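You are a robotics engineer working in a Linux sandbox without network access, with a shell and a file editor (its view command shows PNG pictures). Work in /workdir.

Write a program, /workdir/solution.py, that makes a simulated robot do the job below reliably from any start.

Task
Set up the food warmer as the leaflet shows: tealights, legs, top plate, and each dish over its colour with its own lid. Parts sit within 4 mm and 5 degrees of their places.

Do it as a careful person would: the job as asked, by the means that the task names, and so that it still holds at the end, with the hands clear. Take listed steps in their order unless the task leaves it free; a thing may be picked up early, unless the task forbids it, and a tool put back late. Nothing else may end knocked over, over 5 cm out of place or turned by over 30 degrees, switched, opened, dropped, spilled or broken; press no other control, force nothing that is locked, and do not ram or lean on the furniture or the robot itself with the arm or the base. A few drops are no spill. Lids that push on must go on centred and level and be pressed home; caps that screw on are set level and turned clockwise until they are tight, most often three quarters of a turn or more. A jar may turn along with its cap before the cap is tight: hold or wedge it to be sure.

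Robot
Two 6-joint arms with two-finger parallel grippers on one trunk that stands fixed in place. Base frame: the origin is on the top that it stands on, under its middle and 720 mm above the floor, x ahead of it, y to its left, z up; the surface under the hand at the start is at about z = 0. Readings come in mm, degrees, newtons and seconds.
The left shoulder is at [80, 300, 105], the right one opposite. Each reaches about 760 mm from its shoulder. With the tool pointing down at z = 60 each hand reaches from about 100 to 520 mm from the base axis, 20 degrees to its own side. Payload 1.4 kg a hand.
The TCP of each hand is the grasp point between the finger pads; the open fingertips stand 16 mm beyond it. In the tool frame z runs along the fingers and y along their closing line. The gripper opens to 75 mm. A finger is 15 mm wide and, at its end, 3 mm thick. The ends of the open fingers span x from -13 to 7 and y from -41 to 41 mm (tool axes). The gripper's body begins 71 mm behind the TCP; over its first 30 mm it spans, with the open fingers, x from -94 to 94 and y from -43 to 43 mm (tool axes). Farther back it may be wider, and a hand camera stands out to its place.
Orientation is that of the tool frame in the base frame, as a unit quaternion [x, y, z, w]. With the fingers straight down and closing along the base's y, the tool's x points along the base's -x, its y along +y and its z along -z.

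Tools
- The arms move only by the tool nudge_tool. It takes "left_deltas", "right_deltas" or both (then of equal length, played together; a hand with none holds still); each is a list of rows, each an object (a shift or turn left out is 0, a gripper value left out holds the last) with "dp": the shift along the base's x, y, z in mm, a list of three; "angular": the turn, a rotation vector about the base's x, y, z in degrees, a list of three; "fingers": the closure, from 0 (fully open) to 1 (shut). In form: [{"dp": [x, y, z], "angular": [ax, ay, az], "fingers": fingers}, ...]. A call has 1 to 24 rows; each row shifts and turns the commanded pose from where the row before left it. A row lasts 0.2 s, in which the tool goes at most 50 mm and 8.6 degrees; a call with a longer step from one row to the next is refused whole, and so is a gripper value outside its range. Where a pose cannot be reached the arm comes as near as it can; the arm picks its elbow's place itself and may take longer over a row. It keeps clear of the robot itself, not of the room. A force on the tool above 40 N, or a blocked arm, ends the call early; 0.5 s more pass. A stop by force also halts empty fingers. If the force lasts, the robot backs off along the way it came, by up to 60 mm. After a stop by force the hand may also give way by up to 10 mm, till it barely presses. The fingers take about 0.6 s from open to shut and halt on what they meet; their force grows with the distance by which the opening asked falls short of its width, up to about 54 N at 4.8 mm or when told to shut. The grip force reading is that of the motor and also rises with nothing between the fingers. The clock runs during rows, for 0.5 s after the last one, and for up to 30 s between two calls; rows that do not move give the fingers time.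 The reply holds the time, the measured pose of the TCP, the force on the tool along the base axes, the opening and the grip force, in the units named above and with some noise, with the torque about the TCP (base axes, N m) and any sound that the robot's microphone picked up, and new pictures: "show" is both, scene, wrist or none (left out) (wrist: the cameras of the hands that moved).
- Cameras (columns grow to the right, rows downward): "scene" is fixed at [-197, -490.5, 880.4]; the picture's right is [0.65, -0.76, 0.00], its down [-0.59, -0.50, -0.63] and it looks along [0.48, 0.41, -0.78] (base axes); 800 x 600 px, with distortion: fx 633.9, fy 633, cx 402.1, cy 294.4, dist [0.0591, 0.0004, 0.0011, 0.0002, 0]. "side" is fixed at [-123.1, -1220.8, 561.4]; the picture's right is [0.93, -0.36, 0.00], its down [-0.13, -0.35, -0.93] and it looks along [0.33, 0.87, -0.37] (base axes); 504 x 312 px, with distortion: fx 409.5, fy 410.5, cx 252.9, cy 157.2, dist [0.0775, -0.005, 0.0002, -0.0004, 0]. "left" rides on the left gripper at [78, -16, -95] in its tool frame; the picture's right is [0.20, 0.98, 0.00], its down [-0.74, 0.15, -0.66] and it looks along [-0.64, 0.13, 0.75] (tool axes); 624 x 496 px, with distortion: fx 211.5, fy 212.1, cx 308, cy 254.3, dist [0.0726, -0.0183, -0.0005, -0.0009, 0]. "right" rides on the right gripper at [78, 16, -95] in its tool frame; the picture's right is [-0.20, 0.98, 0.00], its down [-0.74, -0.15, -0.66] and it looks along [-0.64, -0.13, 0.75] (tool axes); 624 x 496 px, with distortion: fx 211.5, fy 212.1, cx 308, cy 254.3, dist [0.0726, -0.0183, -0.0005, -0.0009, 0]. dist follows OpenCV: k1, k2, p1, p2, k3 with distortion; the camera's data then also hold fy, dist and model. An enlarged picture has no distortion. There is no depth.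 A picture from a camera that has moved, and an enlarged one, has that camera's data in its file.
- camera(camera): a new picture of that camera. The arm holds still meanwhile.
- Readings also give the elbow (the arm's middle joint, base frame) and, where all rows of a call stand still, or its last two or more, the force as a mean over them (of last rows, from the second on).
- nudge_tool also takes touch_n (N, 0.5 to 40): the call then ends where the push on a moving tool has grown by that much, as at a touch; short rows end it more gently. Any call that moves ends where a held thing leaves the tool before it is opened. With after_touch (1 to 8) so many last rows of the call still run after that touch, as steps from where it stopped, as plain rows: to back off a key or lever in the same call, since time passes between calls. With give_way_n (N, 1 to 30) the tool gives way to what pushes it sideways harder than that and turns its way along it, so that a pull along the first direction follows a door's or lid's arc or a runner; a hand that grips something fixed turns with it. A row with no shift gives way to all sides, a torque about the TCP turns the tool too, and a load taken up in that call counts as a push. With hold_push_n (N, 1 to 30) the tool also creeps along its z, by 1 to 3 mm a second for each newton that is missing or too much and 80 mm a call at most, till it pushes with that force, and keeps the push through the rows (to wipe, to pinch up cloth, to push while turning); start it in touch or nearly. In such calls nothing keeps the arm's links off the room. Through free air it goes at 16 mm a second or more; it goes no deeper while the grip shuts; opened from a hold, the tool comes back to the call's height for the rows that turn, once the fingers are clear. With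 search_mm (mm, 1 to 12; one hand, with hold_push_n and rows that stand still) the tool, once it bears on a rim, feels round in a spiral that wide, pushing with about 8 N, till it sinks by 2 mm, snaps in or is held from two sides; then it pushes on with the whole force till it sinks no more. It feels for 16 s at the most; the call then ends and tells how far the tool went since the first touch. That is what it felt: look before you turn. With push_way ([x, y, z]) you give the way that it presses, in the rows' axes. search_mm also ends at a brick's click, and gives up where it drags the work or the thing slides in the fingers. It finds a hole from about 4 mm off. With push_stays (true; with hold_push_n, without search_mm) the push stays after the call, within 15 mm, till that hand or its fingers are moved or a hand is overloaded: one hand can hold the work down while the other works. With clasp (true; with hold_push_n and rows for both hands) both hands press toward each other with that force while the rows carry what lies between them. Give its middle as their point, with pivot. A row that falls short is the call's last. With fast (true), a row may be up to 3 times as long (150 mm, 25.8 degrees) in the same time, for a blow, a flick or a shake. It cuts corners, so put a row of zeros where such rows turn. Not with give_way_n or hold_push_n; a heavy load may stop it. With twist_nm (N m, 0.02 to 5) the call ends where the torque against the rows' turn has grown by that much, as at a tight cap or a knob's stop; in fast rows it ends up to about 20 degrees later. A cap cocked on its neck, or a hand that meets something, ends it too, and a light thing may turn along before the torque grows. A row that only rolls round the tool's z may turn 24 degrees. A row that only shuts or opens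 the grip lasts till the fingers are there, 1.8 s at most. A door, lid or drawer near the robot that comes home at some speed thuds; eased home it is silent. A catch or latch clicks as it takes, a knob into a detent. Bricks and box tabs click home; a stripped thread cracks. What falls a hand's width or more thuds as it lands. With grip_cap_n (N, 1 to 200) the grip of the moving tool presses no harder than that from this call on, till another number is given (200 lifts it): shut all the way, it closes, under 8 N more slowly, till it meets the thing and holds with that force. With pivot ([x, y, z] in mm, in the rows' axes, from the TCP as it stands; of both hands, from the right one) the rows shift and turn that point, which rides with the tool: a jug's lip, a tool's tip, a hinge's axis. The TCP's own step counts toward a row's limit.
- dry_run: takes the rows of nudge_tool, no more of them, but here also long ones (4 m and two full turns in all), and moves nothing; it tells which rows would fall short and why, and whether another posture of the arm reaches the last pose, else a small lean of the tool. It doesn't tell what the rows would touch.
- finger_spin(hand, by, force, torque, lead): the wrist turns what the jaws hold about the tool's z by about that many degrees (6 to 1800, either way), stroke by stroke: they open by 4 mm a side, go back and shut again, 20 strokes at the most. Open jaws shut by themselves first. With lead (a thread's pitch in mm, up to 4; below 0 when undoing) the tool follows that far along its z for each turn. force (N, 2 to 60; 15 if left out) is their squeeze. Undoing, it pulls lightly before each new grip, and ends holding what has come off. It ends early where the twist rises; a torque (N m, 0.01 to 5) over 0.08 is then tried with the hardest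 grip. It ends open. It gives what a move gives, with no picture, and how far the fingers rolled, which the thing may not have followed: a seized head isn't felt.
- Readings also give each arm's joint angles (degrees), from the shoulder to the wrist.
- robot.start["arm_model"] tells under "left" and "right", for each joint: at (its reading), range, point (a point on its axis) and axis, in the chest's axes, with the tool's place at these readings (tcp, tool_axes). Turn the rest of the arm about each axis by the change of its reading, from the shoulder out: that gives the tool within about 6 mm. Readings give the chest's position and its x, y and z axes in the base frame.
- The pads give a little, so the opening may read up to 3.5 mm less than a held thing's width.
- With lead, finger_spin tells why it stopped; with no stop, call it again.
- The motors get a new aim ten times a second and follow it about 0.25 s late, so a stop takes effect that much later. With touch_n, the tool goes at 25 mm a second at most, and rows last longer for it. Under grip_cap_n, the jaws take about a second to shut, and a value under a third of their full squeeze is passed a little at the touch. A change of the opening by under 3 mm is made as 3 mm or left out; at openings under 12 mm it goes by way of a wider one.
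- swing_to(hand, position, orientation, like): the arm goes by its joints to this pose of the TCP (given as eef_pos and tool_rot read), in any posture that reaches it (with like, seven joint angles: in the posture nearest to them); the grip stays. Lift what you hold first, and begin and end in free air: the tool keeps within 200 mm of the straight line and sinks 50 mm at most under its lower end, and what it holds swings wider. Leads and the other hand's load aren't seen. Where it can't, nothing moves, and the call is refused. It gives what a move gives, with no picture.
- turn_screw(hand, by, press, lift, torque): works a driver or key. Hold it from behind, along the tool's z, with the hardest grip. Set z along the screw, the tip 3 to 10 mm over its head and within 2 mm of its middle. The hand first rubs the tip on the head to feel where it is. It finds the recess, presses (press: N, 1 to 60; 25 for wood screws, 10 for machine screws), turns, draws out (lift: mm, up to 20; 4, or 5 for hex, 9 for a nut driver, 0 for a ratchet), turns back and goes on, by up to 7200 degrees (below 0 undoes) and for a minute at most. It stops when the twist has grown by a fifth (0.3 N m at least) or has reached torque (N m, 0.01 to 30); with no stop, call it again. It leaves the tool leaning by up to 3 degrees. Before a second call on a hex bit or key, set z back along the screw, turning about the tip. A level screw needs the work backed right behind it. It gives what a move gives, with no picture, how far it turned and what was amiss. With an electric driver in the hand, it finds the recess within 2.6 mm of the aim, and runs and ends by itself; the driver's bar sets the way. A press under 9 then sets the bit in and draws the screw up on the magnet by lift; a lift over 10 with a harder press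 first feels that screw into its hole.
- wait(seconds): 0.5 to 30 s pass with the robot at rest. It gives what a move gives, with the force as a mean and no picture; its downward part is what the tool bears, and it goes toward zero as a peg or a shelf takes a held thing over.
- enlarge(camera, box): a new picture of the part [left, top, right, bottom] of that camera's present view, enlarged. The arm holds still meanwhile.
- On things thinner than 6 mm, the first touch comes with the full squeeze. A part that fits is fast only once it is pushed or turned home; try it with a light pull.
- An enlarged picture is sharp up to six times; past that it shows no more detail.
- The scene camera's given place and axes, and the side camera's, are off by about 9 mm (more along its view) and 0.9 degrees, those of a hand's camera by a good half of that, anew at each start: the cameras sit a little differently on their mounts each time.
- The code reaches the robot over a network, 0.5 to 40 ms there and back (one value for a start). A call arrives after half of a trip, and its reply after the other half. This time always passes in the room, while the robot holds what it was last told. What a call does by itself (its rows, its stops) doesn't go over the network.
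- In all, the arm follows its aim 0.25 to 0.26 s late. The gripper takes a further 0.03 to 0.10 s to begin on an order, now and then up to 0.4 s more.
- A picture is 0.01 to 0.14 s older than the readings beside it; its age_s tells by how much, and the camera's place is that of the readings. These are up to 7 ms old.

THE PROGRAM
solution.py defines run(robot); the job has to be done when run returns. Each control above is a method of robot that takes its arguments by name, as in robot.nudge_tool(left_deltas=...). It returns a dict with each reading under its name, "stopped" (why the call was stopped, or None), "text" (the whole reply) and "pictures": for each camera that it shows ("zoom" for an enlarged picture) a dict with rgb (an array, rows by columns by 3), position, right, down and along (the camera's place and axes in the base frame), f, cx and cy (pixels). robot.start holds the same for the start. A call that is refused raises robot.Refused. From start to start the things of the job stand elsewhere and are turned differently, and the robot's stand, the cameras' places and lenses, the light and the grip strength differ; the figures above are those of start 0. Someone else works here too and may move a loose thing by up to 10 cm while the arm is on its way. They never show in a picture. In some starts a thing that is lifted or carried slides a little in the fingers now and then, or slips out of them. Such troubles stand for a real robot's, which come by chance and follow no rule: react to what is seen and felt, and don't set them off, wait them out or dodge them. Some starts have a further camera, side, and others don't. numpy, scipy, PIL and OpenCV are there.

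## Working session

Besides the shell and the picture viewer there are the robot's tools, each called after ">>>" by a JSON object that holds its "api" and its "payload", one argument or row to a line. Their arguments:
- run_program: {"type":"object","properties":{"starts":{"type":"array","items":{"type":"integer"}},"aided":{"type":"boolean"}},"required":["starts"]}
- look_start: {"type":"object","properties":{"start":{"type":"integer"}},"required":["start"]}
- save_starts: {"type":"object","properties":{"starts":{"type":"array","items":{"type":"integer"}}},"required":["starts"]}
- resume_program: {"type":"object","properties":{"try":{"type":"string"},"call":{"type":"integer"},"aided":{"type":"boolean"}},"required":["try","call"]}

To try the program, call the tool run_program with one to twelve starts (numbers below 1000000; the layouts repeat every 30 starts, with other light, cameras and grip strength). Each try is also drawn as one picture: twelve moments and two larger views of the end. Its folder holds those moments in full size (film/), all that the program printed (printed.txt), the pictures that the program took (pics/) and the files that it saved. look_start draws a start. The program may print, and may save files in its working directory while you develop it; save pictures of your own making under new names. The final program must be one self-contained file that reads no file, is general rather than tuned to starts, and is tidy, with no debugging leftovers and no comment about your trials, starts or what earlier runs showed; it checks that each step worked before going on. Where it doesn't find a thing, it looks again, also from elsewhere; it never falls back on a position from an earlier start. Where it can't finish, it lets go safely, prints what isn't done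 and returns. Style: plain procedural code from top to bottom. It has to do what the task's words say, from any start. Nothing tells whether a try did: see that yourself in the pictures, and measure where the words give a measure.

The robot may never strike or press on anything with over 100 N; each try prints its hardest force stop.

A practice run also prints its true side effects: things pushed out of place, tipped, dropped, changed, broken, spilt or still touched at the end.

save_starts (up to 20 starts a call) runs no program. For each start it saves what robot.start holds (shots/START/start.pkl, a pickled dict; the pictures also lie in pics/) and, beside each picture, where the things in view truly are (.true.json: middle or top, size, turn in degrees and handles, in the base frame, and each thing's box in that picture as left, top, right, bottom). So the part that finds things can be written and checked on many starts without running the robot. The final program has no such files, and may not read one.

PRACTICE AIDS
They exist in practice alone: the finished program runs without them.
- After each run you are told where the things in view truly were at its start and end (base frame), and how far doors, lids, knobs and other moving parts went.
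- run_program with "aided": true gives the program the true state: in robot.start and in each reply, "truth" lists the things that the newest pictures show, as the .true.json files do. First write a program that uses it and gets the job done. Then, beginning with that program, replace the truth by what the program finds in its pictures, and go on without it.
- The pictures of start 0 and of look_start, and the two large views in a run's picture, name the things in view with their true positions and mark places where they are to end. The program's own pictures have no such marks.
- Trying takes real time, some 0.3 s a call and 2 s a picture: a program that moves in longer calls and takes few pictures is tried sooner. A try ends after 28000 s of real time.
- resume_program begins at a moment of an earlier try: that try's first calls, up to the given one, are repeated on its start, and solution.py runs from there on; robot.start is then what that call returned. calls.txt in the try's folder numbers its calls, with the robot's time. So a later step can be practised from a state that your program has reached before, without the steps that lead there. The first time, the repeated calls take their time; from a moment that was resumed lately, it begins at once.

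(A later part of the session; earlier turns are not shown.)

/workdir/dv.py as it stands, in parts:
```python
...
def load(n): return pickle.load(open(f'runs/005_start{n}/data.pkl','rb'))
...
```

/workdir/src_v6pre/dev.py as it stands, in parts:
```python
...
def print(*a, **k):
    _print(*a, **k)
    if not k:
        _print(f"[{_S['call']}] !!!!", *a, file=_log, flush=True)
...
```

```bash
cd /workdir && cat src/5_look.py src/dev_tea.py t34.py t38.py
```

```text
# ---------------------------------------------------------------------------------------------------- looking

# Posts from which a hand camera overlooks the board: radius, bearing, height and lean.
LOOKOUTS = [[(200, 0, 160), (200, -30, 160), (200, -60, 160), (380, -35, 150, 15)],
            [(260, 10, 160, 5), (300, -20, 170, 10), (300, -55, 170, 10), (160, -25, 160)]]


def photograph(job, side):
    forget_drift(job["arms"][side])
    return job["robot"].camera(camera=side)["pictures"][side]


def tour(job, lookouts):
    """Pictures from each hand at its lookouts. The other hand keeps out of the way meanwhile."""
    pictures = {}
    for side in SIDES:
        park(job, [other for other in SIDES if other != side])
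        pictures[side] = []
        for post in [(200, 30, 160)] * (side == "right") + lookouts:
            go_to_post(job, side, *post)
            pictures[side].append(photograph(job, side))
    return pictures


def lessons(job):
    """What has been learnt of the arms' errors so far, to go back to."""
    return {side: {key: arm[key] for key in ("errors", "error_doubt")} for side, arm in job["arms"].items()}


def relocate(job, views, before, reaches):
    """Fits the views and all known things afresh, from what had been learnt before. Returns what locate does."""
    for side in SIDES:
        job["arms"][side].update(before[side])
    return locate(job["arms"], views, known(job), reaches)


def floor_for(job, thing):
    return job["board"]["T"][2, 3] + (PLATE_RAILS if thing["kind"] == "plate" else 0)


def map_parts(job, pictures, board_guess, unlearnt):
    """Builds the map from one guess at the board's pose. Each round of finds sharpens the views for the next."""
    arms, board = job["arms"], job["board"]
    for side in SIDES:
        arms[side].update(unlearnt[side])
    views = [view_of(arms[side], picture) for side in SIDES for picture in pictures[side]]
    for thing in job["things"]:
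        thing.update(T=None, doubt=doubt_for(thing["kind"], ANYWHERE), seen=True)
    board["T"] = board_guess
    board["T"] = relocate(job, views, unlearnt, (32, 26, 20, 14, 8, 5, 3))[0][0]
    for _ in range(3):
        for thing in job["things"]:
            if thing["T"] is None:
                support, T = find(views, thing, known(job), floor_for(job, thing))
                thing["T"] = T if support > 0.45 else None
                if thing is job["base"] and support > 0.45 and not read_marks(views, thing):
                    thing["T"] = None
        for thing, T, _, support in zip(known(job), *relocate(job, views, unlearnt, (24, 16, 10, 6, 3, 2))):
            thing["T"] = thing["home"] = T if support > 0.5 or thing is board else None
        complete = len(known(job)) == len(job["things"])
        parts = known(job, board)
        if not find_again(views, board, parts, refit(views, board, parts, board["T"], doubt_for("board", FIXED))[0]):
            if complete:
                return True
    return False


def survey(job):
    """Finds the board and all parts, and how the cameras and the arms' readings are off."""
    arms, unlearnt = job["arms"], lessons(job)
    pictures = {side: [] for side in SIDES}
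    for lookouts in LOOKOUTS:
        views, calibrated = [], True
        for side, taken in tour(job, lookouts).items():
            pictures[side] += taken
            arms[side].update(unlearnt[side])
            arms[side]["cast"] = colour_cast([view_of(arms[side], picture) for picture in pictures[side]])
            calibrated &= calibrate_mount(arms[side], pictures[side])
            views += [view_of(arms[side], picture) for picture in pictures[side]]
        for guess in guesses(views, job["board"], BOARD_TOP)[:3] if calibrated else []:
            if map_parts(job, pictures, guess, unlearnt):
                return
    raise RuntimeError("not found: " + ", ".join(thing["name"] for thing in job["things"] if thing["T"] is None))


def keep_heading(thing, T):
    """T, turned end for end if that is nearer to how the thing stood."""
    return T @ spun(180) if T[:2, 0] @ thing["T"][:2, 0] < 0 else T


def find_again(views, thing, others, share):
    """Seeks a thing of whose outline only that share shows where it should. Tells whether it was found elsewhere."""
    better, T = refit(views, thing, others, thing["T"], doubt_for(thing["kind"], ROUGH))
    if better < 0.7 and not thing["placed"]:
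        better, T = find(views, thing, others, thing["T"][2, 3])
    if better > max(0.6, share + 0.12):
        thing["T"] = keep_heading(thing, T)
    return better > max(0.6, share + 0.12)


def likely_poses(job, thing):
    """Poses that a thing held or just let go may be near, each with its doubt and a handicap if it is a wild one."""
    sides = holders(job, thing)
    start = carried_pose(job, thing) if sides else thing["T"]
    if len(sides) != 1:
        return [(start, doubt_for(thing["kind"], slack), handicap)
                for slack, handicap in ((RELEASED, 0), (ASKEW, 0.1), (TUMBLED, 0.25))]
    tool = tool_of(job["arms"][sides[0]])
    if thing["kind"] != "plate":
        return [(T, doubt_in_hand(tool, T, slack), handicap) for T, slack, handicap in
                ((start, GRIPPED, 0), (raised(start, -10), SUNK, 0.1), (start, SLID, 0.02), (start, SWUNG, 0.25))]
    hinge = pose(tool[:3, 3], start[:3, :3])
    droops = np.outer((0, 10, 20, 30), (np.sign((inv(start) @ tool)[1, 3]), 0, 0))
    return [(T, doubt_in_hand(hinge, T, HANGING), 0) for T in hinge @ pose(rotation=turn(droops)) @ inv(hinge) @ start]


def look_closely(job, views, thing, others):
    """Fits a thing that is held or has just been let go. The latter has to fit well to count as seen."""
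    best = (0.35, carried_pose(job, thing) if holders(job, thing) else thing["T"])
    for start, doubt, handicap in likely_poses(job, thing):
        if best[0] < 0.8:
            share, T = refit(views, thing, others, start, doubt)
            best = max(best, (share - handicap, T), key=lambda entry: entry[0])
    thing["seen"], thing["T"] = best[0] > (0.35 if holders(job, thing) else 0.55), best[1]
    for side in holders(job, thing):
        job["arms"][side]["in_hand"] = inv(tool_of(job["arms"][side])) @ thing["T"]


def look(job, sides, wanted=(), loose=None):
    """Brings all that shows in those hands' cameras up to date, and the wanted things with most care.

    A thing that is held, or the loose one that has just been let go, may be off in any way.
    """
    arms = job["arms"]
    views = [view_of(arms[side], photograph(job, side)) for side in sides]
    loose = loose or next((arms[side]["held"] for side in sides if arms[side]["held"]), None)
    things, before = known(job, loose), lessons(job)
    for view in views:
        view["in_front"] += [(gripper_shape(arm["opening"]), inv(view["tool"] @ view["mount"]) @ tool_of(arm))
                             for arm in arms.values() if arm is not view["arm"]]
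    hiding = [behind(view, [loose] * bool(loose)) for view in views]
    for thing in things:
        slack = FIXED if thing is job["board"] else NEAR if thing in wanted else SETTLED
        thing["doubt"] = doubt_for(thing["kind"], slack)
    poses, shown, support = locate(arms, hiding, things, (14, 8, 5, 3, 2))
    suspects = [(thing, share) for thing, amount, share in zip(things[1:], shown[1:], support[1:])
                if (amount > 5 and share < 0.65 if thing in wanted else
                    amount > 20 and share < 0.4 and not thing["placed"])]
    base_before = job["base"]["T"]
    if any([find_again(hiding, thing, known(job, thing, loose), share) for thing, share in suspects]):
        for thing in things:
            thing["T"] = job["base"]["T"] @ inv(base_before) @ thing["T"] if thing["placed"] else thing["T"]
        for side in SIDES:
            arms[side].update(before[side])
        poses, shown, support = locate(arms, hiding, things, (14, 8, 5, 3, 2))
    for thing, T, amount, share in zip(things, poses, shown, support):
        thing["T"] = T
        if amount > (5 if thing in wanted else 20) and thing is not job["board"] and not thing["placed"]:
            thing["seen"] = share > (0.4 if thing in wanted else 0.25)
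    if loose:
        look_closely(job, [dict(view, tool=fitted["tool"]) for view, fitted in zip(views, hiding)], loose, things)
    for thing in [*wanted, *[loose] * bool(loose)]:
        if not thing["seen"] and not holders(job, thing):
            raise RuntimeError(f"the {thing['name']} isn't where it was")


def seek(job, views, thing, others):
    """The thing's support and pose in the views: where it was, upright on the board, or lying in any way."""
    best = refit(views, thing, others, thing["T"], doubt_for(thing["kind"], ASKEW))
    if best[0] < 0.7:
        best = max(best, find(views, thing, others, floor_for(job, thing)), key=lambda entry: entry[0])
    for start in [thing["T"]] + wild_guesses(views, thing, others) if best[0] < 0.8 else []:
        share, T = refit(views, thing, others, start, doubt_for(thing["kind"], TUMBLED))
        if share - 0.05 > best[0] and foot_of(thing, T) > job["board"]["T"][2, 3] - BOARD_TOP - 3:
            best = share - 0.05, T
    return best


def search(job):
    """Looks over everything from the lookouts, for the things that are lost and for others that have shifted."""
    for lookouts in LOOKOUTS:
        pictures = tour(job, lookouts)
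        views = [view_of(job["arms"][side], picture) for side in SIDES for picture in pictures[side]]
        lost = [thing for thing in known(job) if not thing["seen"]]
        others = known(job, *lost)
        for other in others:
            other["doubt"] = doubt_for(other["kind"], FIXED if other is job["board"] else SETTLED)
        _, shown, support = locate(job["arms"], views, others, (12, 6, 3, 2))
        suspects = [(other, share) for other, amount, share in zip(others[1:], shown[1:], support[1:])
                    if amount > 15 and share < 0.55]
        lost.sort(key=lambda thing: -refit(views, thing, others, thing["T"], doubt_for(thing["kind"], ASKEW))[0])
        for thing, share in [(thing, 0) for thing in lost] + suspects:
            better, T = seek(job, views, thing, [other for other in known(job, thing) if other["seen"]])
            if better > max(0.5, share + 0.15):
                thing.update(T=keep_heading(thing, T), seen=True, placed=False)
        if all(thing["seen"] for thing in lost):
            break




# ==== stress test of the tealight's insertion ====
_seat_of, _slide, _put = seat_of, slide_home, put_down
def seat_of(job, thing):
    return pose(_S.get("bias", np.zeros(3)) * bool(holders(job, thing))) @ _seat_of(job, thing)
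def slide_home(job, over_seat, seat, short):
    _slide(job, over_seat, seat, short)
    _S["axis"] = seat()[:3, :3]
def build(job):
    global is_seated
    order = assign_places(job); rng = _S["rng"]; n = 0; real = is_seated; _S["variant"] = "B"
    for thing in order[:3]:
        for k in range(8):
            if not thing["placed"]: attempt(job, move_on, thing); set_aside(job, thing)
        for k in range(4):
            if not thing["placed"]: break
            n += 1; GRIPS["tealight"]["tips"] = 10
            is_seated = lambda *a: False
            ok = attempt(job, pick, *plan(job, thing)[:2]); is_seated = real
            if not ok: set_aside(job, thing); continue
            _S["bias"] = rng.uniform(-1, 1, 3) * (1.5, 1.5, 1.5)
            attempt(job, put_down, thing); bias = _S.pop("bias"); set_aside(job, thing)
            job["robot"].wait(seconds=2)
            rep = job["robot"].camera(camera="right" if thing["along"] * job["base"]["T"][1, 1] < 50 else "left"); del _S["pics"][:]
            log("TEATEST", _S["variant"], bias @ _S["axis"], real(thing, seat_of(job, thing)), _truth(thing, rep.get("truth")))
            thing["placed"] = real(thing, seat_of(job, thing)); _S["variant"] = "B"; GRIPS["tealight"]["tips"] = 8
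            for j in range(4):
                if not thing["placed"]: attempt(job, move_on, thing); set_aside(job, thing)
import re, sys, glob, numpy as np
np.set_printoptions(precision=1, suppress=True, linewidth=200)
rows=[]
for pre in sys.argv[1:]:
  for d in sorted(glob.glob(f"runs/{pre}*")):
    try: L=open(d+"/log.txt").read().split("\n")
    except: continue
    out=[]
    seat=None; lg=None
    for i,l in enumerate(L):
        m=re.search(r"PUT_DOWN (tealight \d) seat \[(.*?)\]",l)
        if m: seat=np.array(m[2].split(),float); name=m[1]; continue
        if "PUT_DOWN" in l: seat=None
        m=re.search(r"LET_GO (tealight \d) \[(.*?)\] yaw (\S+) tilt (\S+) (\w+) at \[(.*?)\] lean (\S+)",l)
        if m and seat is not None:
            p=np.array(m[2].split(),float); yaw=np.radians(float(m[3])); hand=np.array(m[6].split(),float)
            off=(p-seat)[:2]@[np.cos(yaw),np.sin(yaw)]
            lg=(off,p[2]-seat[2],hand[2]-seat[2],m[5][0])
        m=re.search(r"seated\? (tealight \d) (\w+) \[(.*?)\]",l)
        if m and lg:
            e=np.array(m[3].split(),float)
            t=next((x for x in L[i-1:i-4:-1] if "look tealight" in x),"")
            est=re.search(r"\[([^\]]*?)\] yaw",t[6:]); tt=re.search(r"TRUE \[(.*?)\] foot (\S+) .* tilt (\S+)",t)
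            out.append(f"{lg[3]} off {lg[0]:.1f} z {lg[1]:.1f} hand {lg[2]:.1f} -> h {float(est[1].split()[2])-seat[2]:.1f} {'ok' if m[2]=='True' else 'NO'}"+(f" t{tt[3]}" if tt else ""))
            lg=None
    print(d[5:], "\n   " + "\n   ".join(out))
"""Free fits of released tealights on the base against the true tilt."""
import sys;from lk import *
R=[]
for pat in sys.argv[1:]:
  for d in sorted(glob.glob(f'runs/{pat}')):
    run=os.path.basename(d)
    if not os.path.exists(d+'/log.txt'): continue
    for call,job,sides,wanted,loose,files,tr in looks(run):
        t=loose
        if not t or t['kind']!='tealight' or t['name'] not in tr or not 19<tr[t['name']][2]<24: continue
        msg,pics=do(job,sides,wanted,loose,files);arm=job['arms'][sides[0]];view=view_of(arm,pics[sides[0]])
        seat=seat_of(job,t)
        s,T=refit([view],t,known(job,t),seat,np.diag(np.square([3,3,2.5,9,9,.01])))
        cam=(view['tool']@view['mount'])[:3,3];u=(seat[:3,3]-cam)*(1,1,0);u/=norm(u);v=np.cross((0,0,1),u)
        R.append((tr[t['name']][4],tilt_of(T),np.degrees(T[:3,2]@u),np.degrees(T[:3,2]@v),T[2,3]-seat[2,3],(T-seat)[:3,3]@u,(T-seat)[:3,3]@v,s,run,call+1))
pickle.dump(R,open('tmp/t38_'+sys.argv[1][:3]+'.pk','wb'))
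```

```bash
cd /workdir && diff src_v5/6_job.py src/6_job.py; cat src/dev.py | head -170
```

```text
8c8
<     ("tealight", (33, 42), 52, (0,), (0,), 5.5, (0, 0, 10), 14, 5),
---
>     ("tealight", (33, 42), 52, (0,), (0,), 8, (0, 0, 10), 14, 5),
19c19
< DIP = pose((3.5, 0, 4.2), turn((0, -11, 0)))
---
> DIP = pose((3.5, 0, 5.4), turn((0, -11, 0)))
48,49c48,49
<     """How far above its grip the hand is clear of the part."""
<     return max(block[-1] for block in BLOCKS[kind]) - GRIPS[kind]["tips"] + 10
---
>     """How far above its grip the hand is clear of the part, and of a lid or dish that someone has put beside it."""
>     return max(block[-1] for block in BLOCKS[kind] + BLOCKS["lid"]) - GRIPS[kind]["tips"] + 10
261a262,264
>     worths = [merit(job, job["arms"][side], thing, goal[None], 0, margin=3)[0] for side, goal in hands(0).items()]
>     if (min(worths) == -np.inf or not all(other["seen"] for other in known(job))) and heeded(thing):
>         raise RuntimeError(f"something has been moved near the {thing['name']}")
274,275c277,280
< def sits_firmly(job, thing, supports, slide=np.inf):
<     """Looks at the held thing, and tells whether it is still made out and has slid no more than that toward the tips.
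---
> def heeded(thing):
>     """Counts an alarm about the thing. If these keep recurring, the pictures mislead and the work goes on."""
>     thing["alarms"] += 1
>     return thing["alarms"] <= 3
277,278c282,284
<     A thing that keeps raising this alarm is taken as it is.
<     """
---
> 
> def sits_firmly(job, thing, supports, slide=np.inf):
>     """Looks at the held thing, and tells whether it still shows and has slid no more than that toward the tips."""
282,286c288,292
<     firm = thing["seen"] and all((arm["in_hand"] @ inv(T))[2, 3] < slide for arm, T in zip(arms, before))
<     thing["alarms"] += not firm
<     if thing["alarms"] > 2:
<         firm = thing["seen"] = True
<     return firm
---
>     slid = max((arm["in_hand"] @ inv(T))[2, 3] for arm, T in zip(arms, before))
>     if (slid > slide or not thing["seen"]) and heeded(thing):
>         return False
>     thing["seen"] = True
>     return True
314a321,326
> def slide_home(job, over_seat, seat, short):
>     for lift in (0, 2):
>         if push_along(job, over_seat(max(short, 0) + lift, -5), -seat()[:3, 0], 1.8, 0) < 2.5:
>             break
> 
> 
335,337c347,349
<     travel(job, over_seat(guided + HOVER + 2))
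<     for aside, tolerance in ((0, strict), (2.2, strict), (-2.2, strict), (0, lenient), (0, lenient)):
<         for _ in range(4):
---
>     travel(job, over_seat(guided + HOVER + 2), stay_clear=True)
>     for aside, tolerance in [(aside, strict) for aside in (0, 2.2, -2.2, 4.5, -4.5)] + [(0, lenient)] * 2:
>         for _ in range(5):
344c356
<                 travel(job, over_seat(guided + HOVER + 2))
---
>                 travel(job, over_seat(guided + HOVER + 2), stay_clear=True)
357c369
<         push_along(job, over_seat(max(short, 0), -5.5), -seat()[:3, 0], 1.8, 0)
---
>         slide_home(job, over_seat, seat, short)


# ==== development instrumentation ====
import os, pickle, time, traceback
np.set_printoptions(precision=1, suppress=True, linewidth=220)
_log = open("log.txt", "w"); _raw = open("raw.pkl", "wb")
_S = {"call": 0, "reply": None, "pics": [], "job": None}
_print = print
def print(*a, **k):
    _print(*a, **k)
    if not k:
        _print(f"[{_S['call']}] !!!!", *a, file=_log, flush=True)
def log(*a):
    _print(f"[{_S['call']}]", *a, file=_log, flush=True)
def _p(T):
    return f"{T[:3,3]} yaw {yaw_of(T):.1f} tilt {tilt_of(T):.1f}"
class _Proxy:
    def __init__(s, robot):
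        s.r = robot; s.start = robot.start; s.Refused = robot.Refused
    def nudge_tool(s, **k):
        fault = _S.get("fault")
        if fault and fault["side"] + "_deltas" in k:
            n = len(k[fault["side"] + "_deltas"])
            if fault["row"] < n - 1:
                _S["fault"] = None; r = fault["row"]
                k = {a: [dict(x) for x in b[:min(r + 3, n)]] for a, b in k.items()}
                k[fault["side"] + "_deltas"][r]["fingers"] = fault["open"]
                log("INJECT", fault); _FAULTS[fault["kind"]] -= 1
                s.nudge_tool(**k)
                rep = s.nudge_tool(**{fault["side"] + "_deltas": [{}, {}, {"fingers": 1}, {}, {}]})
                return dict(rep, stopped="injected")
            fault["row"] = max(fault["row"] - n, 0)
        _S["call"] += 1
        rep = s.r.nudge_tool(**k)
        for side in SIDES:
            rows = k.get(side + "_deltas")
            if rows:
                d = np.sum([r.get("dp", [0, 0, 0]) for r in rows], axis=0); a = np.sum([r.get("angular", [0, 0, 0]) for r in rows], axis=0)
                before = read_tool(_S["reply"] or s.start, side); got = gap(read_tool(rep, side), before)
                log(f"   .{side[0]} n{len(rows)} cmd {np.r_[d,a].astype(float)} got {got} at {np.array(rep[side+'_eef_pos'])} F {np.array(rep[side+'_wrist_force'])} op {rep[side+'_opening']} g {rep[side+'_gripper_force']} t {rep['t']}")
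        extra = [l for l in rep["text"].split("\n") if not l.startswith(("t:", "left_", "right_", "chest", "left joints allow", "right joints allow", "head pan"))]
        if rep["stopped"] or extra: log("   STOP/TEXT", rep["stopped"], extra)
        _S["reply"] = rep
        pickle.dump((_S["call"], k, {a: b for a, b in rep.items() if a not in ("pictures", "text")}), _raw); _raw.flush()
        return rep
    def wait(s, **k):
        _S["call"] += 1
        rep = s.r.wait(**k); _S["reply"] = rep
        log("   wait", rep["left_opening"], rep["right_opening"], [l for l in rep["text"].split("\n") if not l.startswith(("t:", "left", "right", "chest", "head pan"))])
        return rep
    def camera(s, **k):
        _S["call"] += 1
        rep = s.r.camera(**k)
        _S["pics"].append((_S["call"], k["camera"], rep["pictures"][k["camera"]], rep.get("truth")))
        return rep
def overlay(job, side, picture, k=2):
    arm = job["arms"][side]; view = view_of(arm, picture); cam = view["tool"] @ view["mount"]
    things = known(job)
    e = expected_edges(view, [(t["shape"], inv(cam) @ t["T"]) for t in things] + view["in_front"], len(things) + 1)
    im = cv2.resize((255 * (view["rgb"] / 255.) ** 0.7).astype(np.uint8), None, fx=k, fy=k, interpolation=cv2.INTER_CUBIC)
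    if e is not None:
        off, cl = match_edges(view, e, np.full(len(e["index"]), 3.0))
        for p, o, c in zip(e["pixels"], off, cl):
            cv2.circle(im, (int((p[0] + .5) * k * 8 - 4), int((p[1] + .5) * k * 8 - 4)), 8, (0, 255, 255) if c > .3 and abs(o) < 1.2 else (255, 0, 255), -1, cv2.LINE_AA, 3)
    return im
def _dump(job, name, extra=None):
    os.makedirs("states", exist_ok=True)
    pickle.dump(({k: v for k, v in job.items() if k != "robot"}, extra), open(f"states/{_S['call']:04d}_{name}.pkl", "wb"))
def _truth(thing, truth):
    name = {"dish": f"{thing['colour']} dish", "lid": f"{thing['colour']} dish lid", "leg": "warmer leg", "plate": "top plate", "base": "warmer base", "tealight": "tealight"}.get(thing["kind"])
    truth = truth.get("things", []) if isinstance(truth, dict) else truth or []
    c = [t for t in truth if t["name"] == name]
    if not c: return ""
    t = min(c, key=lambda t: norm(np.array(t["centre"]) - thing["T"][:3, 3]))
    return f"TRUE {t['centre'][:2]} foot {t['foot_top_z'][0]} yaw {t['yaw']} tilt {t['tilt']}"
_look, _refit, _locate = look, refit, locate
def refit(views, thing, others, T, slack):
    r = _refit(views, thing, others, T, slack)
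    if _S.get("in_look"): log(f"      refit {thing['name']} slack {np.sqrt(slack[2,2]):.1f}/{np.sqrt(slack[0,0]):.1f} support {r[0]:.2f} change {gap(r[1], T)}")
    return r
def locate(arms, views, things, reaches):
    before = [true_pose(v["arm"], v["read"]) for v in views]
    r = _locate(arms, views, things, reaches)
    log("      locate cam change", *[gap(v["tool"], b) for v, b in zip(views[:2], before)], " ".join(f"{t['name'].replace(' ','')}:{a:.0f}/{b:.2f}" for t, a, b in zip(things, r[1], r[2]) if a > 3))
    return r
def look(job, sides, wanted=(), loose=None, **k):
    _dump(job, "look", (list(sides), [t["name"] for t in wanted], loose and loose["name"]))
    n = len(_S["pics"]); before = {t["name"]: t["T"] for t in known(job)}; t0 = time.process_time(); _S["in_look"] = True
    try:
        return _look(job, sides, wanted, loose, **k)
    finally:
        _S["in_look"] = False
        truth = _S["pics"][-1][3]
        for t in [*wanted, *([loose] if loose else []), *[job["arms"][s]["held"] for s in list(sides)[:1] if job["arms"][s]["held"]]]:
            log(f"   look {t['name']} {_p(t['T'])} change {gap(t['T'], before[t['name']])} {_truth(t, truth)} cpu {time.process_time()-t0:.1f}")
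        os.makedirs("ov", exist_ok=True)
        for call, side, picture, _ in _S["pics"][n:]:
            cv2.imwrite(f"ov/{call:04d}_{side}.jpg", overlay(job, side, picture)[..., ::-1], [1, 88])
        del _S["pics"][:]
def _wrap(name, describe):
    inner = globals()[name]
    def outer(job, *a, **k):
        log(name.upper(), describe(job, *a, **k))
        r = inner(job, *a, **k)
        if name == "survey":
            _dump(job, "survey")
            for t in known(job): log("   ", t["name"], _p(t["T"]))
            for arm in job["arms"].values(): log("   errors", arm["errors"], "mount", gap(arm["mount"], arm["read_mount"]), "cast", arm["cast"] * 10)
        if name == "settle":
            log("   settled", *[gap(g, tool_of(job["arms"][s])) for s, g in a[0].items()])
        if name == "move_on" and a[0]["placed"]: log("INSTALLED", a[0]["name"])
        if name == "search":
            _dump(job, "searched", _S["lost"])
            for t in known(job):
                if t["name"] in _S["lost"] or t["T"] is not _S["before"][t["name"]]: log("   FOUND?", t["name"], t["seen"], _p(t["T"]), *{_truth(t, p[3]) for p in _S["pics"]})
            pickle.dump([p[3] for p in _S["pics"]], open(f"states/{_S['call']:04d}_truth.pk", "wb"))
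            del _S["pics"][:]
        return r
    globals()[name] = outer
def _hand(job, s, T):
    arm = job["arms"][s]
    return f"{s} at {T[:3,3]} lean {np.degrees(np.arccos(min(-T[2,2],1))):.0f} roll {(np.degrees(np.arctan2(-T[1,0],-T[0,0]))-azimuth(arm,T)+180)%360-180:.0f}"
_wrap("survey", lambda job: "")
def _lost(job):
    _S["lost"] = [x["name"] for x in known(job) if not x["seen"]]; _dump(job, "search", _S["lost"]); _S["before"] = {x["name"]: x["T"] for x in known(job)}
    return _S["lost"]
_wrap("search", _lost)
_wrap("regain", lambda job, t: "")
_wrap("lay_down", lambda job, t, spot=None: t["name"])
_travel = travel
def travel(job, goals, **k):
    sides = [s for s in goals if job["arms"][s]["held"]]
    if sides and "rng" in _S:
        t = job["arms"][sides[0]]["held"]; rng = _S["rng"]
        if _FAULTS.get(t["kind"], 0) > 0 and rng.random() < _CHANCE[t["kind"]]:
            _S["fault"] = {"kind": t["kind"], "side": sides[rng.integers(len(sides))], "row": int(rng.integers(0, 12 if t["kind"] == "plate" else 26)),
                           "open": 1 - (GRIPS[t["kind"]]["open"] - 4) / 75}
    try: return _travel(job, goals, **k)
    finally: _S["fault"] = None
_FAULTS = {}
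_CHANCE = {"tealight": 0.7, "leg": 0.7, "plate": 0.9, "dish": 0.6, "lid": 0.8}
_wrap("move_on", lambda job, t: t["name"])
_wrap("settle", lambda job, g, *a: "")
_wrap("pick", lambda job, t, grips: t["name"] + " " + "; ".join(_hand(job, s, stance(t["T"]) @ g) for s, g in grips.items()))
_wrap("put_down", lambda job, t, spot=None: t["name"] + (" spot " + _p(spot) if spot is not None else " seat " + _p(seat_of(job, t))))
_wrap("let_go", lambda job, t: t["name"] + " " + _p(t["T"]) + " " + "; ".join(_hand(job, s, tool_of(job["arms"][s])) for s in holders(job, t)))
_attempt = attempt
def attempt(job, step, *a):
    def traced(job, *a):
        try: step(job, *a)
        except ValueError: log(traceback.format_exc()); raise
    return _attempt(job, traced, *a)
_seated = is_seated
def is_seated(thing, seat):
    r = _seated(thing, seat); e = seat_error(thing, seat)
    if e[0] < 30: log("   seated?", thing["name"], r, np.array(e))
    return r
_run = run
def run(robot):
    try:
        _S["rng"] = np.random.default_rng(int(robot.start["pictures"]["left"]["rgb"].sum()) + 1)
        _run(_Proxy(robot))
    except Exception:
        log(traceback.format_exc()); _print(traceback.format_exc()[-600:])
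```

```bash
cd /workdir && sed -n 72,150p src/2_vision.py
```

```text
        if len(near) and len(front):
            weights = rays[near].astype(np.float32) @ inv(corners[front]).astype(np.float32).transpose(2, 1, 0)
            closeness = np.where(weights.min(axis=0) >= -1e-9, weights.sum(axis=0), 0)
            reach = 1 / np.maximum(closeness.max(axis=1), 1e-6)
            first = reach < depth[near]
            depth[near[first]], owner[near[first]] = reach[first], index
            paint[near[first]] = shape["paints"][front[closeness.argmax(axis=1)[first]]]
    return depth, owner, paint


def outline(shape, T, focal, spacing=6):
    """Points along the silhouette and the paint borders of a shape at T, their directions and their weights."""
    sight, size = inv(T)[:3, 3] - shape["points"][shape["faces"]].mean(axis=1), norm(shape["normals"], axis=1)
    slant = np.sum(shape["normals"] * sight, axis=1) / size / norm(sight, axis=1)
    facing = slant > 0
    wall = np.abs(shape["normals"][:, 2]) < 0.1 * size
    mirroring = np.isin(shape["paints"], GLOSSY) & (size > 1100) & (slant < np.where(wall, 0.5, 0.22))
    sure = facing & ~np.isin(shape["paints"], UNSURE) & ~mirroring
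    a, b = shape["beside"].T
    border = (a == b) | (facing[a] != facing[b]) | (shape["paints"][a] != shape["paints"][b])
    ends = shape["points"][shape["edges"][border & (sure[a] | sure[b])]]
    start, along = ends[:, 0], ends[:, 1] - ends[:, 0]
    length = norm(along, axis=1)
    sight = start + along / 2 - inv(T)[:3, 3]
    shares = norm(np.cross(along, sight), axis=1) * focal / np.maximum(norm(sight, axis=1), 60) ** 2 / spacing
    counts = np.minimum(np.ceil(shares), 120).astype(int)
    edge = np.repeat(np.arange(len(ends)), counts)
    fraction = (np.arange(len(edge)) - np.repeat(np.cumsum(counts) - counts, counts) + 0.5) / counts[edge]
    return (start[edge] + along[edge] * fraction[:, None], along[edge] / length[edge, None],
            np.minimum(shares / counts, 1)[edge])


def expected_edges(view, scene, count):
    """The edges of the scene's first so many shapes that should show, with the paints on their two sides."""
    height, width = view["rgb"].shape[:2]
    table = []
    for index, (shape, T) in enumerate(scene[:count]):
        local, direction, weight = outline(shape, T, view["lens"][0][0, 0])
        table.append(np.c_[np.full(len(local), index), weight, apply(T, local), apply(T, local + 0.2 * direction)])
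    table = np.vstack(table)
    pixels = project(view["lens"], table[:, 2:5])
    tangents = project(view["lens"], table[:, 5:8]) - pixels
    inside = np.all((pixels > 6) & (pixels < (width - 7, height - 7)), axis=1) & (norm(tangents, axis=1) > 1e-6)
    if not inside.any():
        return None
    table, pixels, tangents = table[inside], pixels[inside], tangents[inside]
    index, depth = table[:, 0].astype(int), table[:, 4]
    normals = tangents[:, ::-1] * (1, -1) / norm(tangents, axis=1, keepdims=True)
    probes = pixels + np.array([-3.0, -0.6, 0.6, 3.0])[:, None, None] * normals
    reach, owner, paint = (a.reshape(4, -1) for a in trace(scene, rays_of(view["lens"], probes)))
    own = (owner[1:3] == index) & (np.abs(reach[1:3] - depth) < 4 + 0.03 * depth)
    clean = own.any(axis=0) & (reach[1:3].min(axis=0) > 0.97 * depth - 4)
    clean &= (paint[0] == paint[1]) & (paint[2] == paint[3]) & ~(paint == PAINT_ID["unknown"]).any(axis=0)
    clean &= norm(TONES[paint[1]] - TONES[paint[2]], axis=1) > 0.15
    flip = ~own[0] | np.isin(paint[1], UNSURE)
    edges = {"index": index, "weight": table[:, 1], "points": table[:, 2:5], "pixels": pixels,
             "normals": np.where(flip[:, None], -normals, normals),
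             "inner": np.where(flip, paint[2], paint[1]), "outer": np.where(flip, paint[1], paint[2])}
    return {key: value[clean] for key, value in edges.items()} if clean.any() else None


def match_edges(view, edges, reach):
    """How far along its normal (pixels, up to its reach) the picture shows each expected edge, and how clearly."""
    widest = np.ceil(reach.max()) + 3
    steps = np.arange(-widest, widest + 0.1, 0.5)
    normals = edges["normals"][:, None]
    line = edges["pixels"][:, None] + steps[:, None] * normals
    colours = sum(sample(view["rgb"], line + side * normals[..., ::-1] * (1, -1)) for side in (-1.2, 0, 1.2)) / 3
    tone = tones(colours) - view["cast"]
    change = tone[:, 8:] - tone[:, :-8]
    contrast = norm(change, axis=2) / 0.5 * (edges["inner"] == PAINT_ID["finger"])[:, None]
    for shade in (0, SHADOW):
        expected = TONES[edges["outer"]] - TONES[edges["inner"]]
        expected[edges["inner"] == PAINT_ID["wax"], 0] += shade
        size = norm(expected, axis=1, keepdims=True)
        along = np.einsum("nsc,nc->ns", change, expected / size)
        across = norm(change - along[..., None] * (expected / size)[:, None], axis=2)
        contrast = np.maximum(contrast, (along - 0.4 * across) / np.maximum(size, 0.2))
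    off_tone = tone[:, :-8] - TONES[edges["inner"]][:, None]
```

```bash
cd /workdir && ls tmp/t38_*; python3 - <<'E'
import pickle,glob,numpy as np
np.set_printoptions(precision=1,suppress=True,linewidth=200)
R=sum([pickle.load(open(f,'rb')) for f in glob.glob('tmp/t38_*.pk')],[])
A=np.array([r[:8] for r in R],float)
for name,m in (('level',A[:,0]<1),('tilted',A[:,0]>=1)):
    B=A[m];print(name,len(B));print(' true tilt, fit tilt, tu, tv, dz, du, dv, support')
    for q in (0,5,50,95,100): print(q,np.round(np.percentile(B,q,axis=0),2).tolist())
E
sed -n 1,60p lk.py
```

```text
tmp/t38_025.pk
tmp/t38_027.pk
level 155
 true tilt, fit tilt, tu, tv, dz, du, dv, support
0 [0.0, 0.01, -0.77, -0.93, -0.53, -1.71, -1.09, 1.0]
5 [0.0, 0.14, -0.41, -0.57, -0.14, -1.21, -0.66, 1.0]
50 [0.0, 0.48, 0.34, -0.17, 0.51, -0.42, 0.0, 1.0]
95 [0.0, 0.79, 0.69, 0.23, 1.14, 0.39, 0.79, 1.0]
100 [0.0, 1.17, 1.15, 0.58, 1.52, 0.86, 1.17, 1.0]
tilted 105
 true tilt, fit tilt, tu, tv, dz, du, dv, support
0 [4.0, 3.69, -10.06, -5.11, -0.79, -4.59, -1.91, 0.96]
5 [5.0, 4.2, -9.28, -3.94, -0.23, -3.21, -1.47, 1.0]
50 [8.0, 7.71, -5.93, 1.03, 2.14, 2.29, -0.21, 1.0]
95 [11.0, 9.52, 8.58, 3.78, 3.33, 4.6, 1.3, 1.0]
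100 [12.0, 10.11, 9.66, 5.29, 3.49, 4.89, 2.56, 1.0]
"""Replays recorded looks with the present code."""
import sys,glob,json,pickle,time,os,re,cv2,numpy as np,core
from core import *
np.set_printoptions(precision=1,suppress=True,linewidth=220)
def pic_index(run):
    calls=[int(l.split()[0]) for l in open(f'runs/{run}/calls.txt') if 'camera' in l]
    files=[f for f in sorted(glob.glob(f'runs/{run}/pics/*.png'),key=lambda f:int(os.path.basename(f).split('_')[0])) if int(os.path.basename(f).split('_')[0])>0]
    return dict(zip(calls,files))
def load_pic(f):
    p={k:np.array(v) if isinstance(v,list) else v for k,v in json.load(open(f[:-3]+'json')).items()};p['rgb']=cv2.imread(f)[...,::-1].copy();return p
def truths(run):
    out={}
    for l in open(f'runs/{run}/log.txt'):
        m=re.match(r'\[(\d+)\] +look (.*?) \[.*TRUE \[(.*?), (.*?)\] foot (\S+) yaw (\S+) tilt (\d+)',l)
        if m: out[int(m.group(1)),m.group(2)]=[float(v) for v in m.groups()[2:]]
    return out
def upgrade(job):
    for t in job['things']:
        t['shape']=shape_of(t['kind'],t['colour']);t.setdefault('placed',False);t.setdefault('alarms',0);t.setdefault('failed_grips',[])
        t.setdefault('along',t['offset'][1] if 'offset' in t and t['kind']!='lid' else t['rests_on'][0]['offset'][1] if t['kind']=='lid' and 'rests_on' in t else 0)
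        if 'rests_on' in t and t['T'] is not None and not holders(job,t) and norm(gap(seat_of(job,t),t['T'])[:3])<10: t['placed']=True
def looks(run):
    idx=pic_index(run);tr=truths(run)
    for f in sorted(glob.glob(f'runs/{run}/states/*_look.pkl')):
        call=int(os.path.basename(f)[:4]);job,(sides,wanted,loose)=pickle.load(open(f,'rb'))
        by={t['name']:t for t in job['things']}
        yield call,job,sides,[by[n] for n in wanted],loose and by[loose],{s:idx[call+1+i] for i,s in enumerate(sides)},{n:v for (c,n),v in tr.items() if c==call+len(sides)}
def do(job,sides,wanted,loose,files):
    upgrade(job);pics={s:load_pic(f) for s,f in files.items()}
    def photograph(job,side):
        forget_drift(job['arms'][side]);return pics[side]
    core.photograph=photograph
    try: core.look(job,sides,wanted,loose);return '',pics
    except RuntimeError as e: return str(e),pics
def error(job,t,true):
    B=levelled(job['base']['T']);B=B if B[0,0]>0 else B@spun(180)
    G=upright(241,-190,8)@inv(B) if t['T'][1,3]<0 and t['T'][0,3]<330 else upright(331,-60,8)@inv(job['board']['T'])
    T=G@t['T'];pts=apply(T,t['shape']['points']);mid=apply(T,t['shape']['middle'])
    return np.r_[mid[:2]-true[:2],pts[:,2].min()-true[2],tilt_of(T)-true[4]]
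if __name__=='__main__':
    kind,mode=sys.argv[1:3];E=[];t0=time.time()
    for pat in sys.argv[3:]:
      for d in sorted(glob.glob(f'runs/{pat}')):
        run=os.path.basename(d)
        for call,job,sides,wanted,loose,files,tr in looks(run):
            held=job['arms'][sides[0]]['held'];t={'held':held,'loose':loose,'pick':wanted[0] if wanted and not held and not loose else None}[mode]
            if not t or kind not in(t['kind'],'all') or t['name'] not in tr: continue
            before=dict(t);msg,_=do(job,sides,wanted,loose,files);e=error(job,t,np.array(tr[t['name']]));E.append(e)
            if norm(e[:3])>3.5 or abs(e[3])>3.5 or msg or not t['seen']: print(run,call+len(sides),t['name'],e,t['seen'],msg)
    E=np.array(E);print(len(E),'mean',E.mean(0),'sd',E.std(0).round(2).tolist(),f'{time.time()-t0:.0f}s')
```

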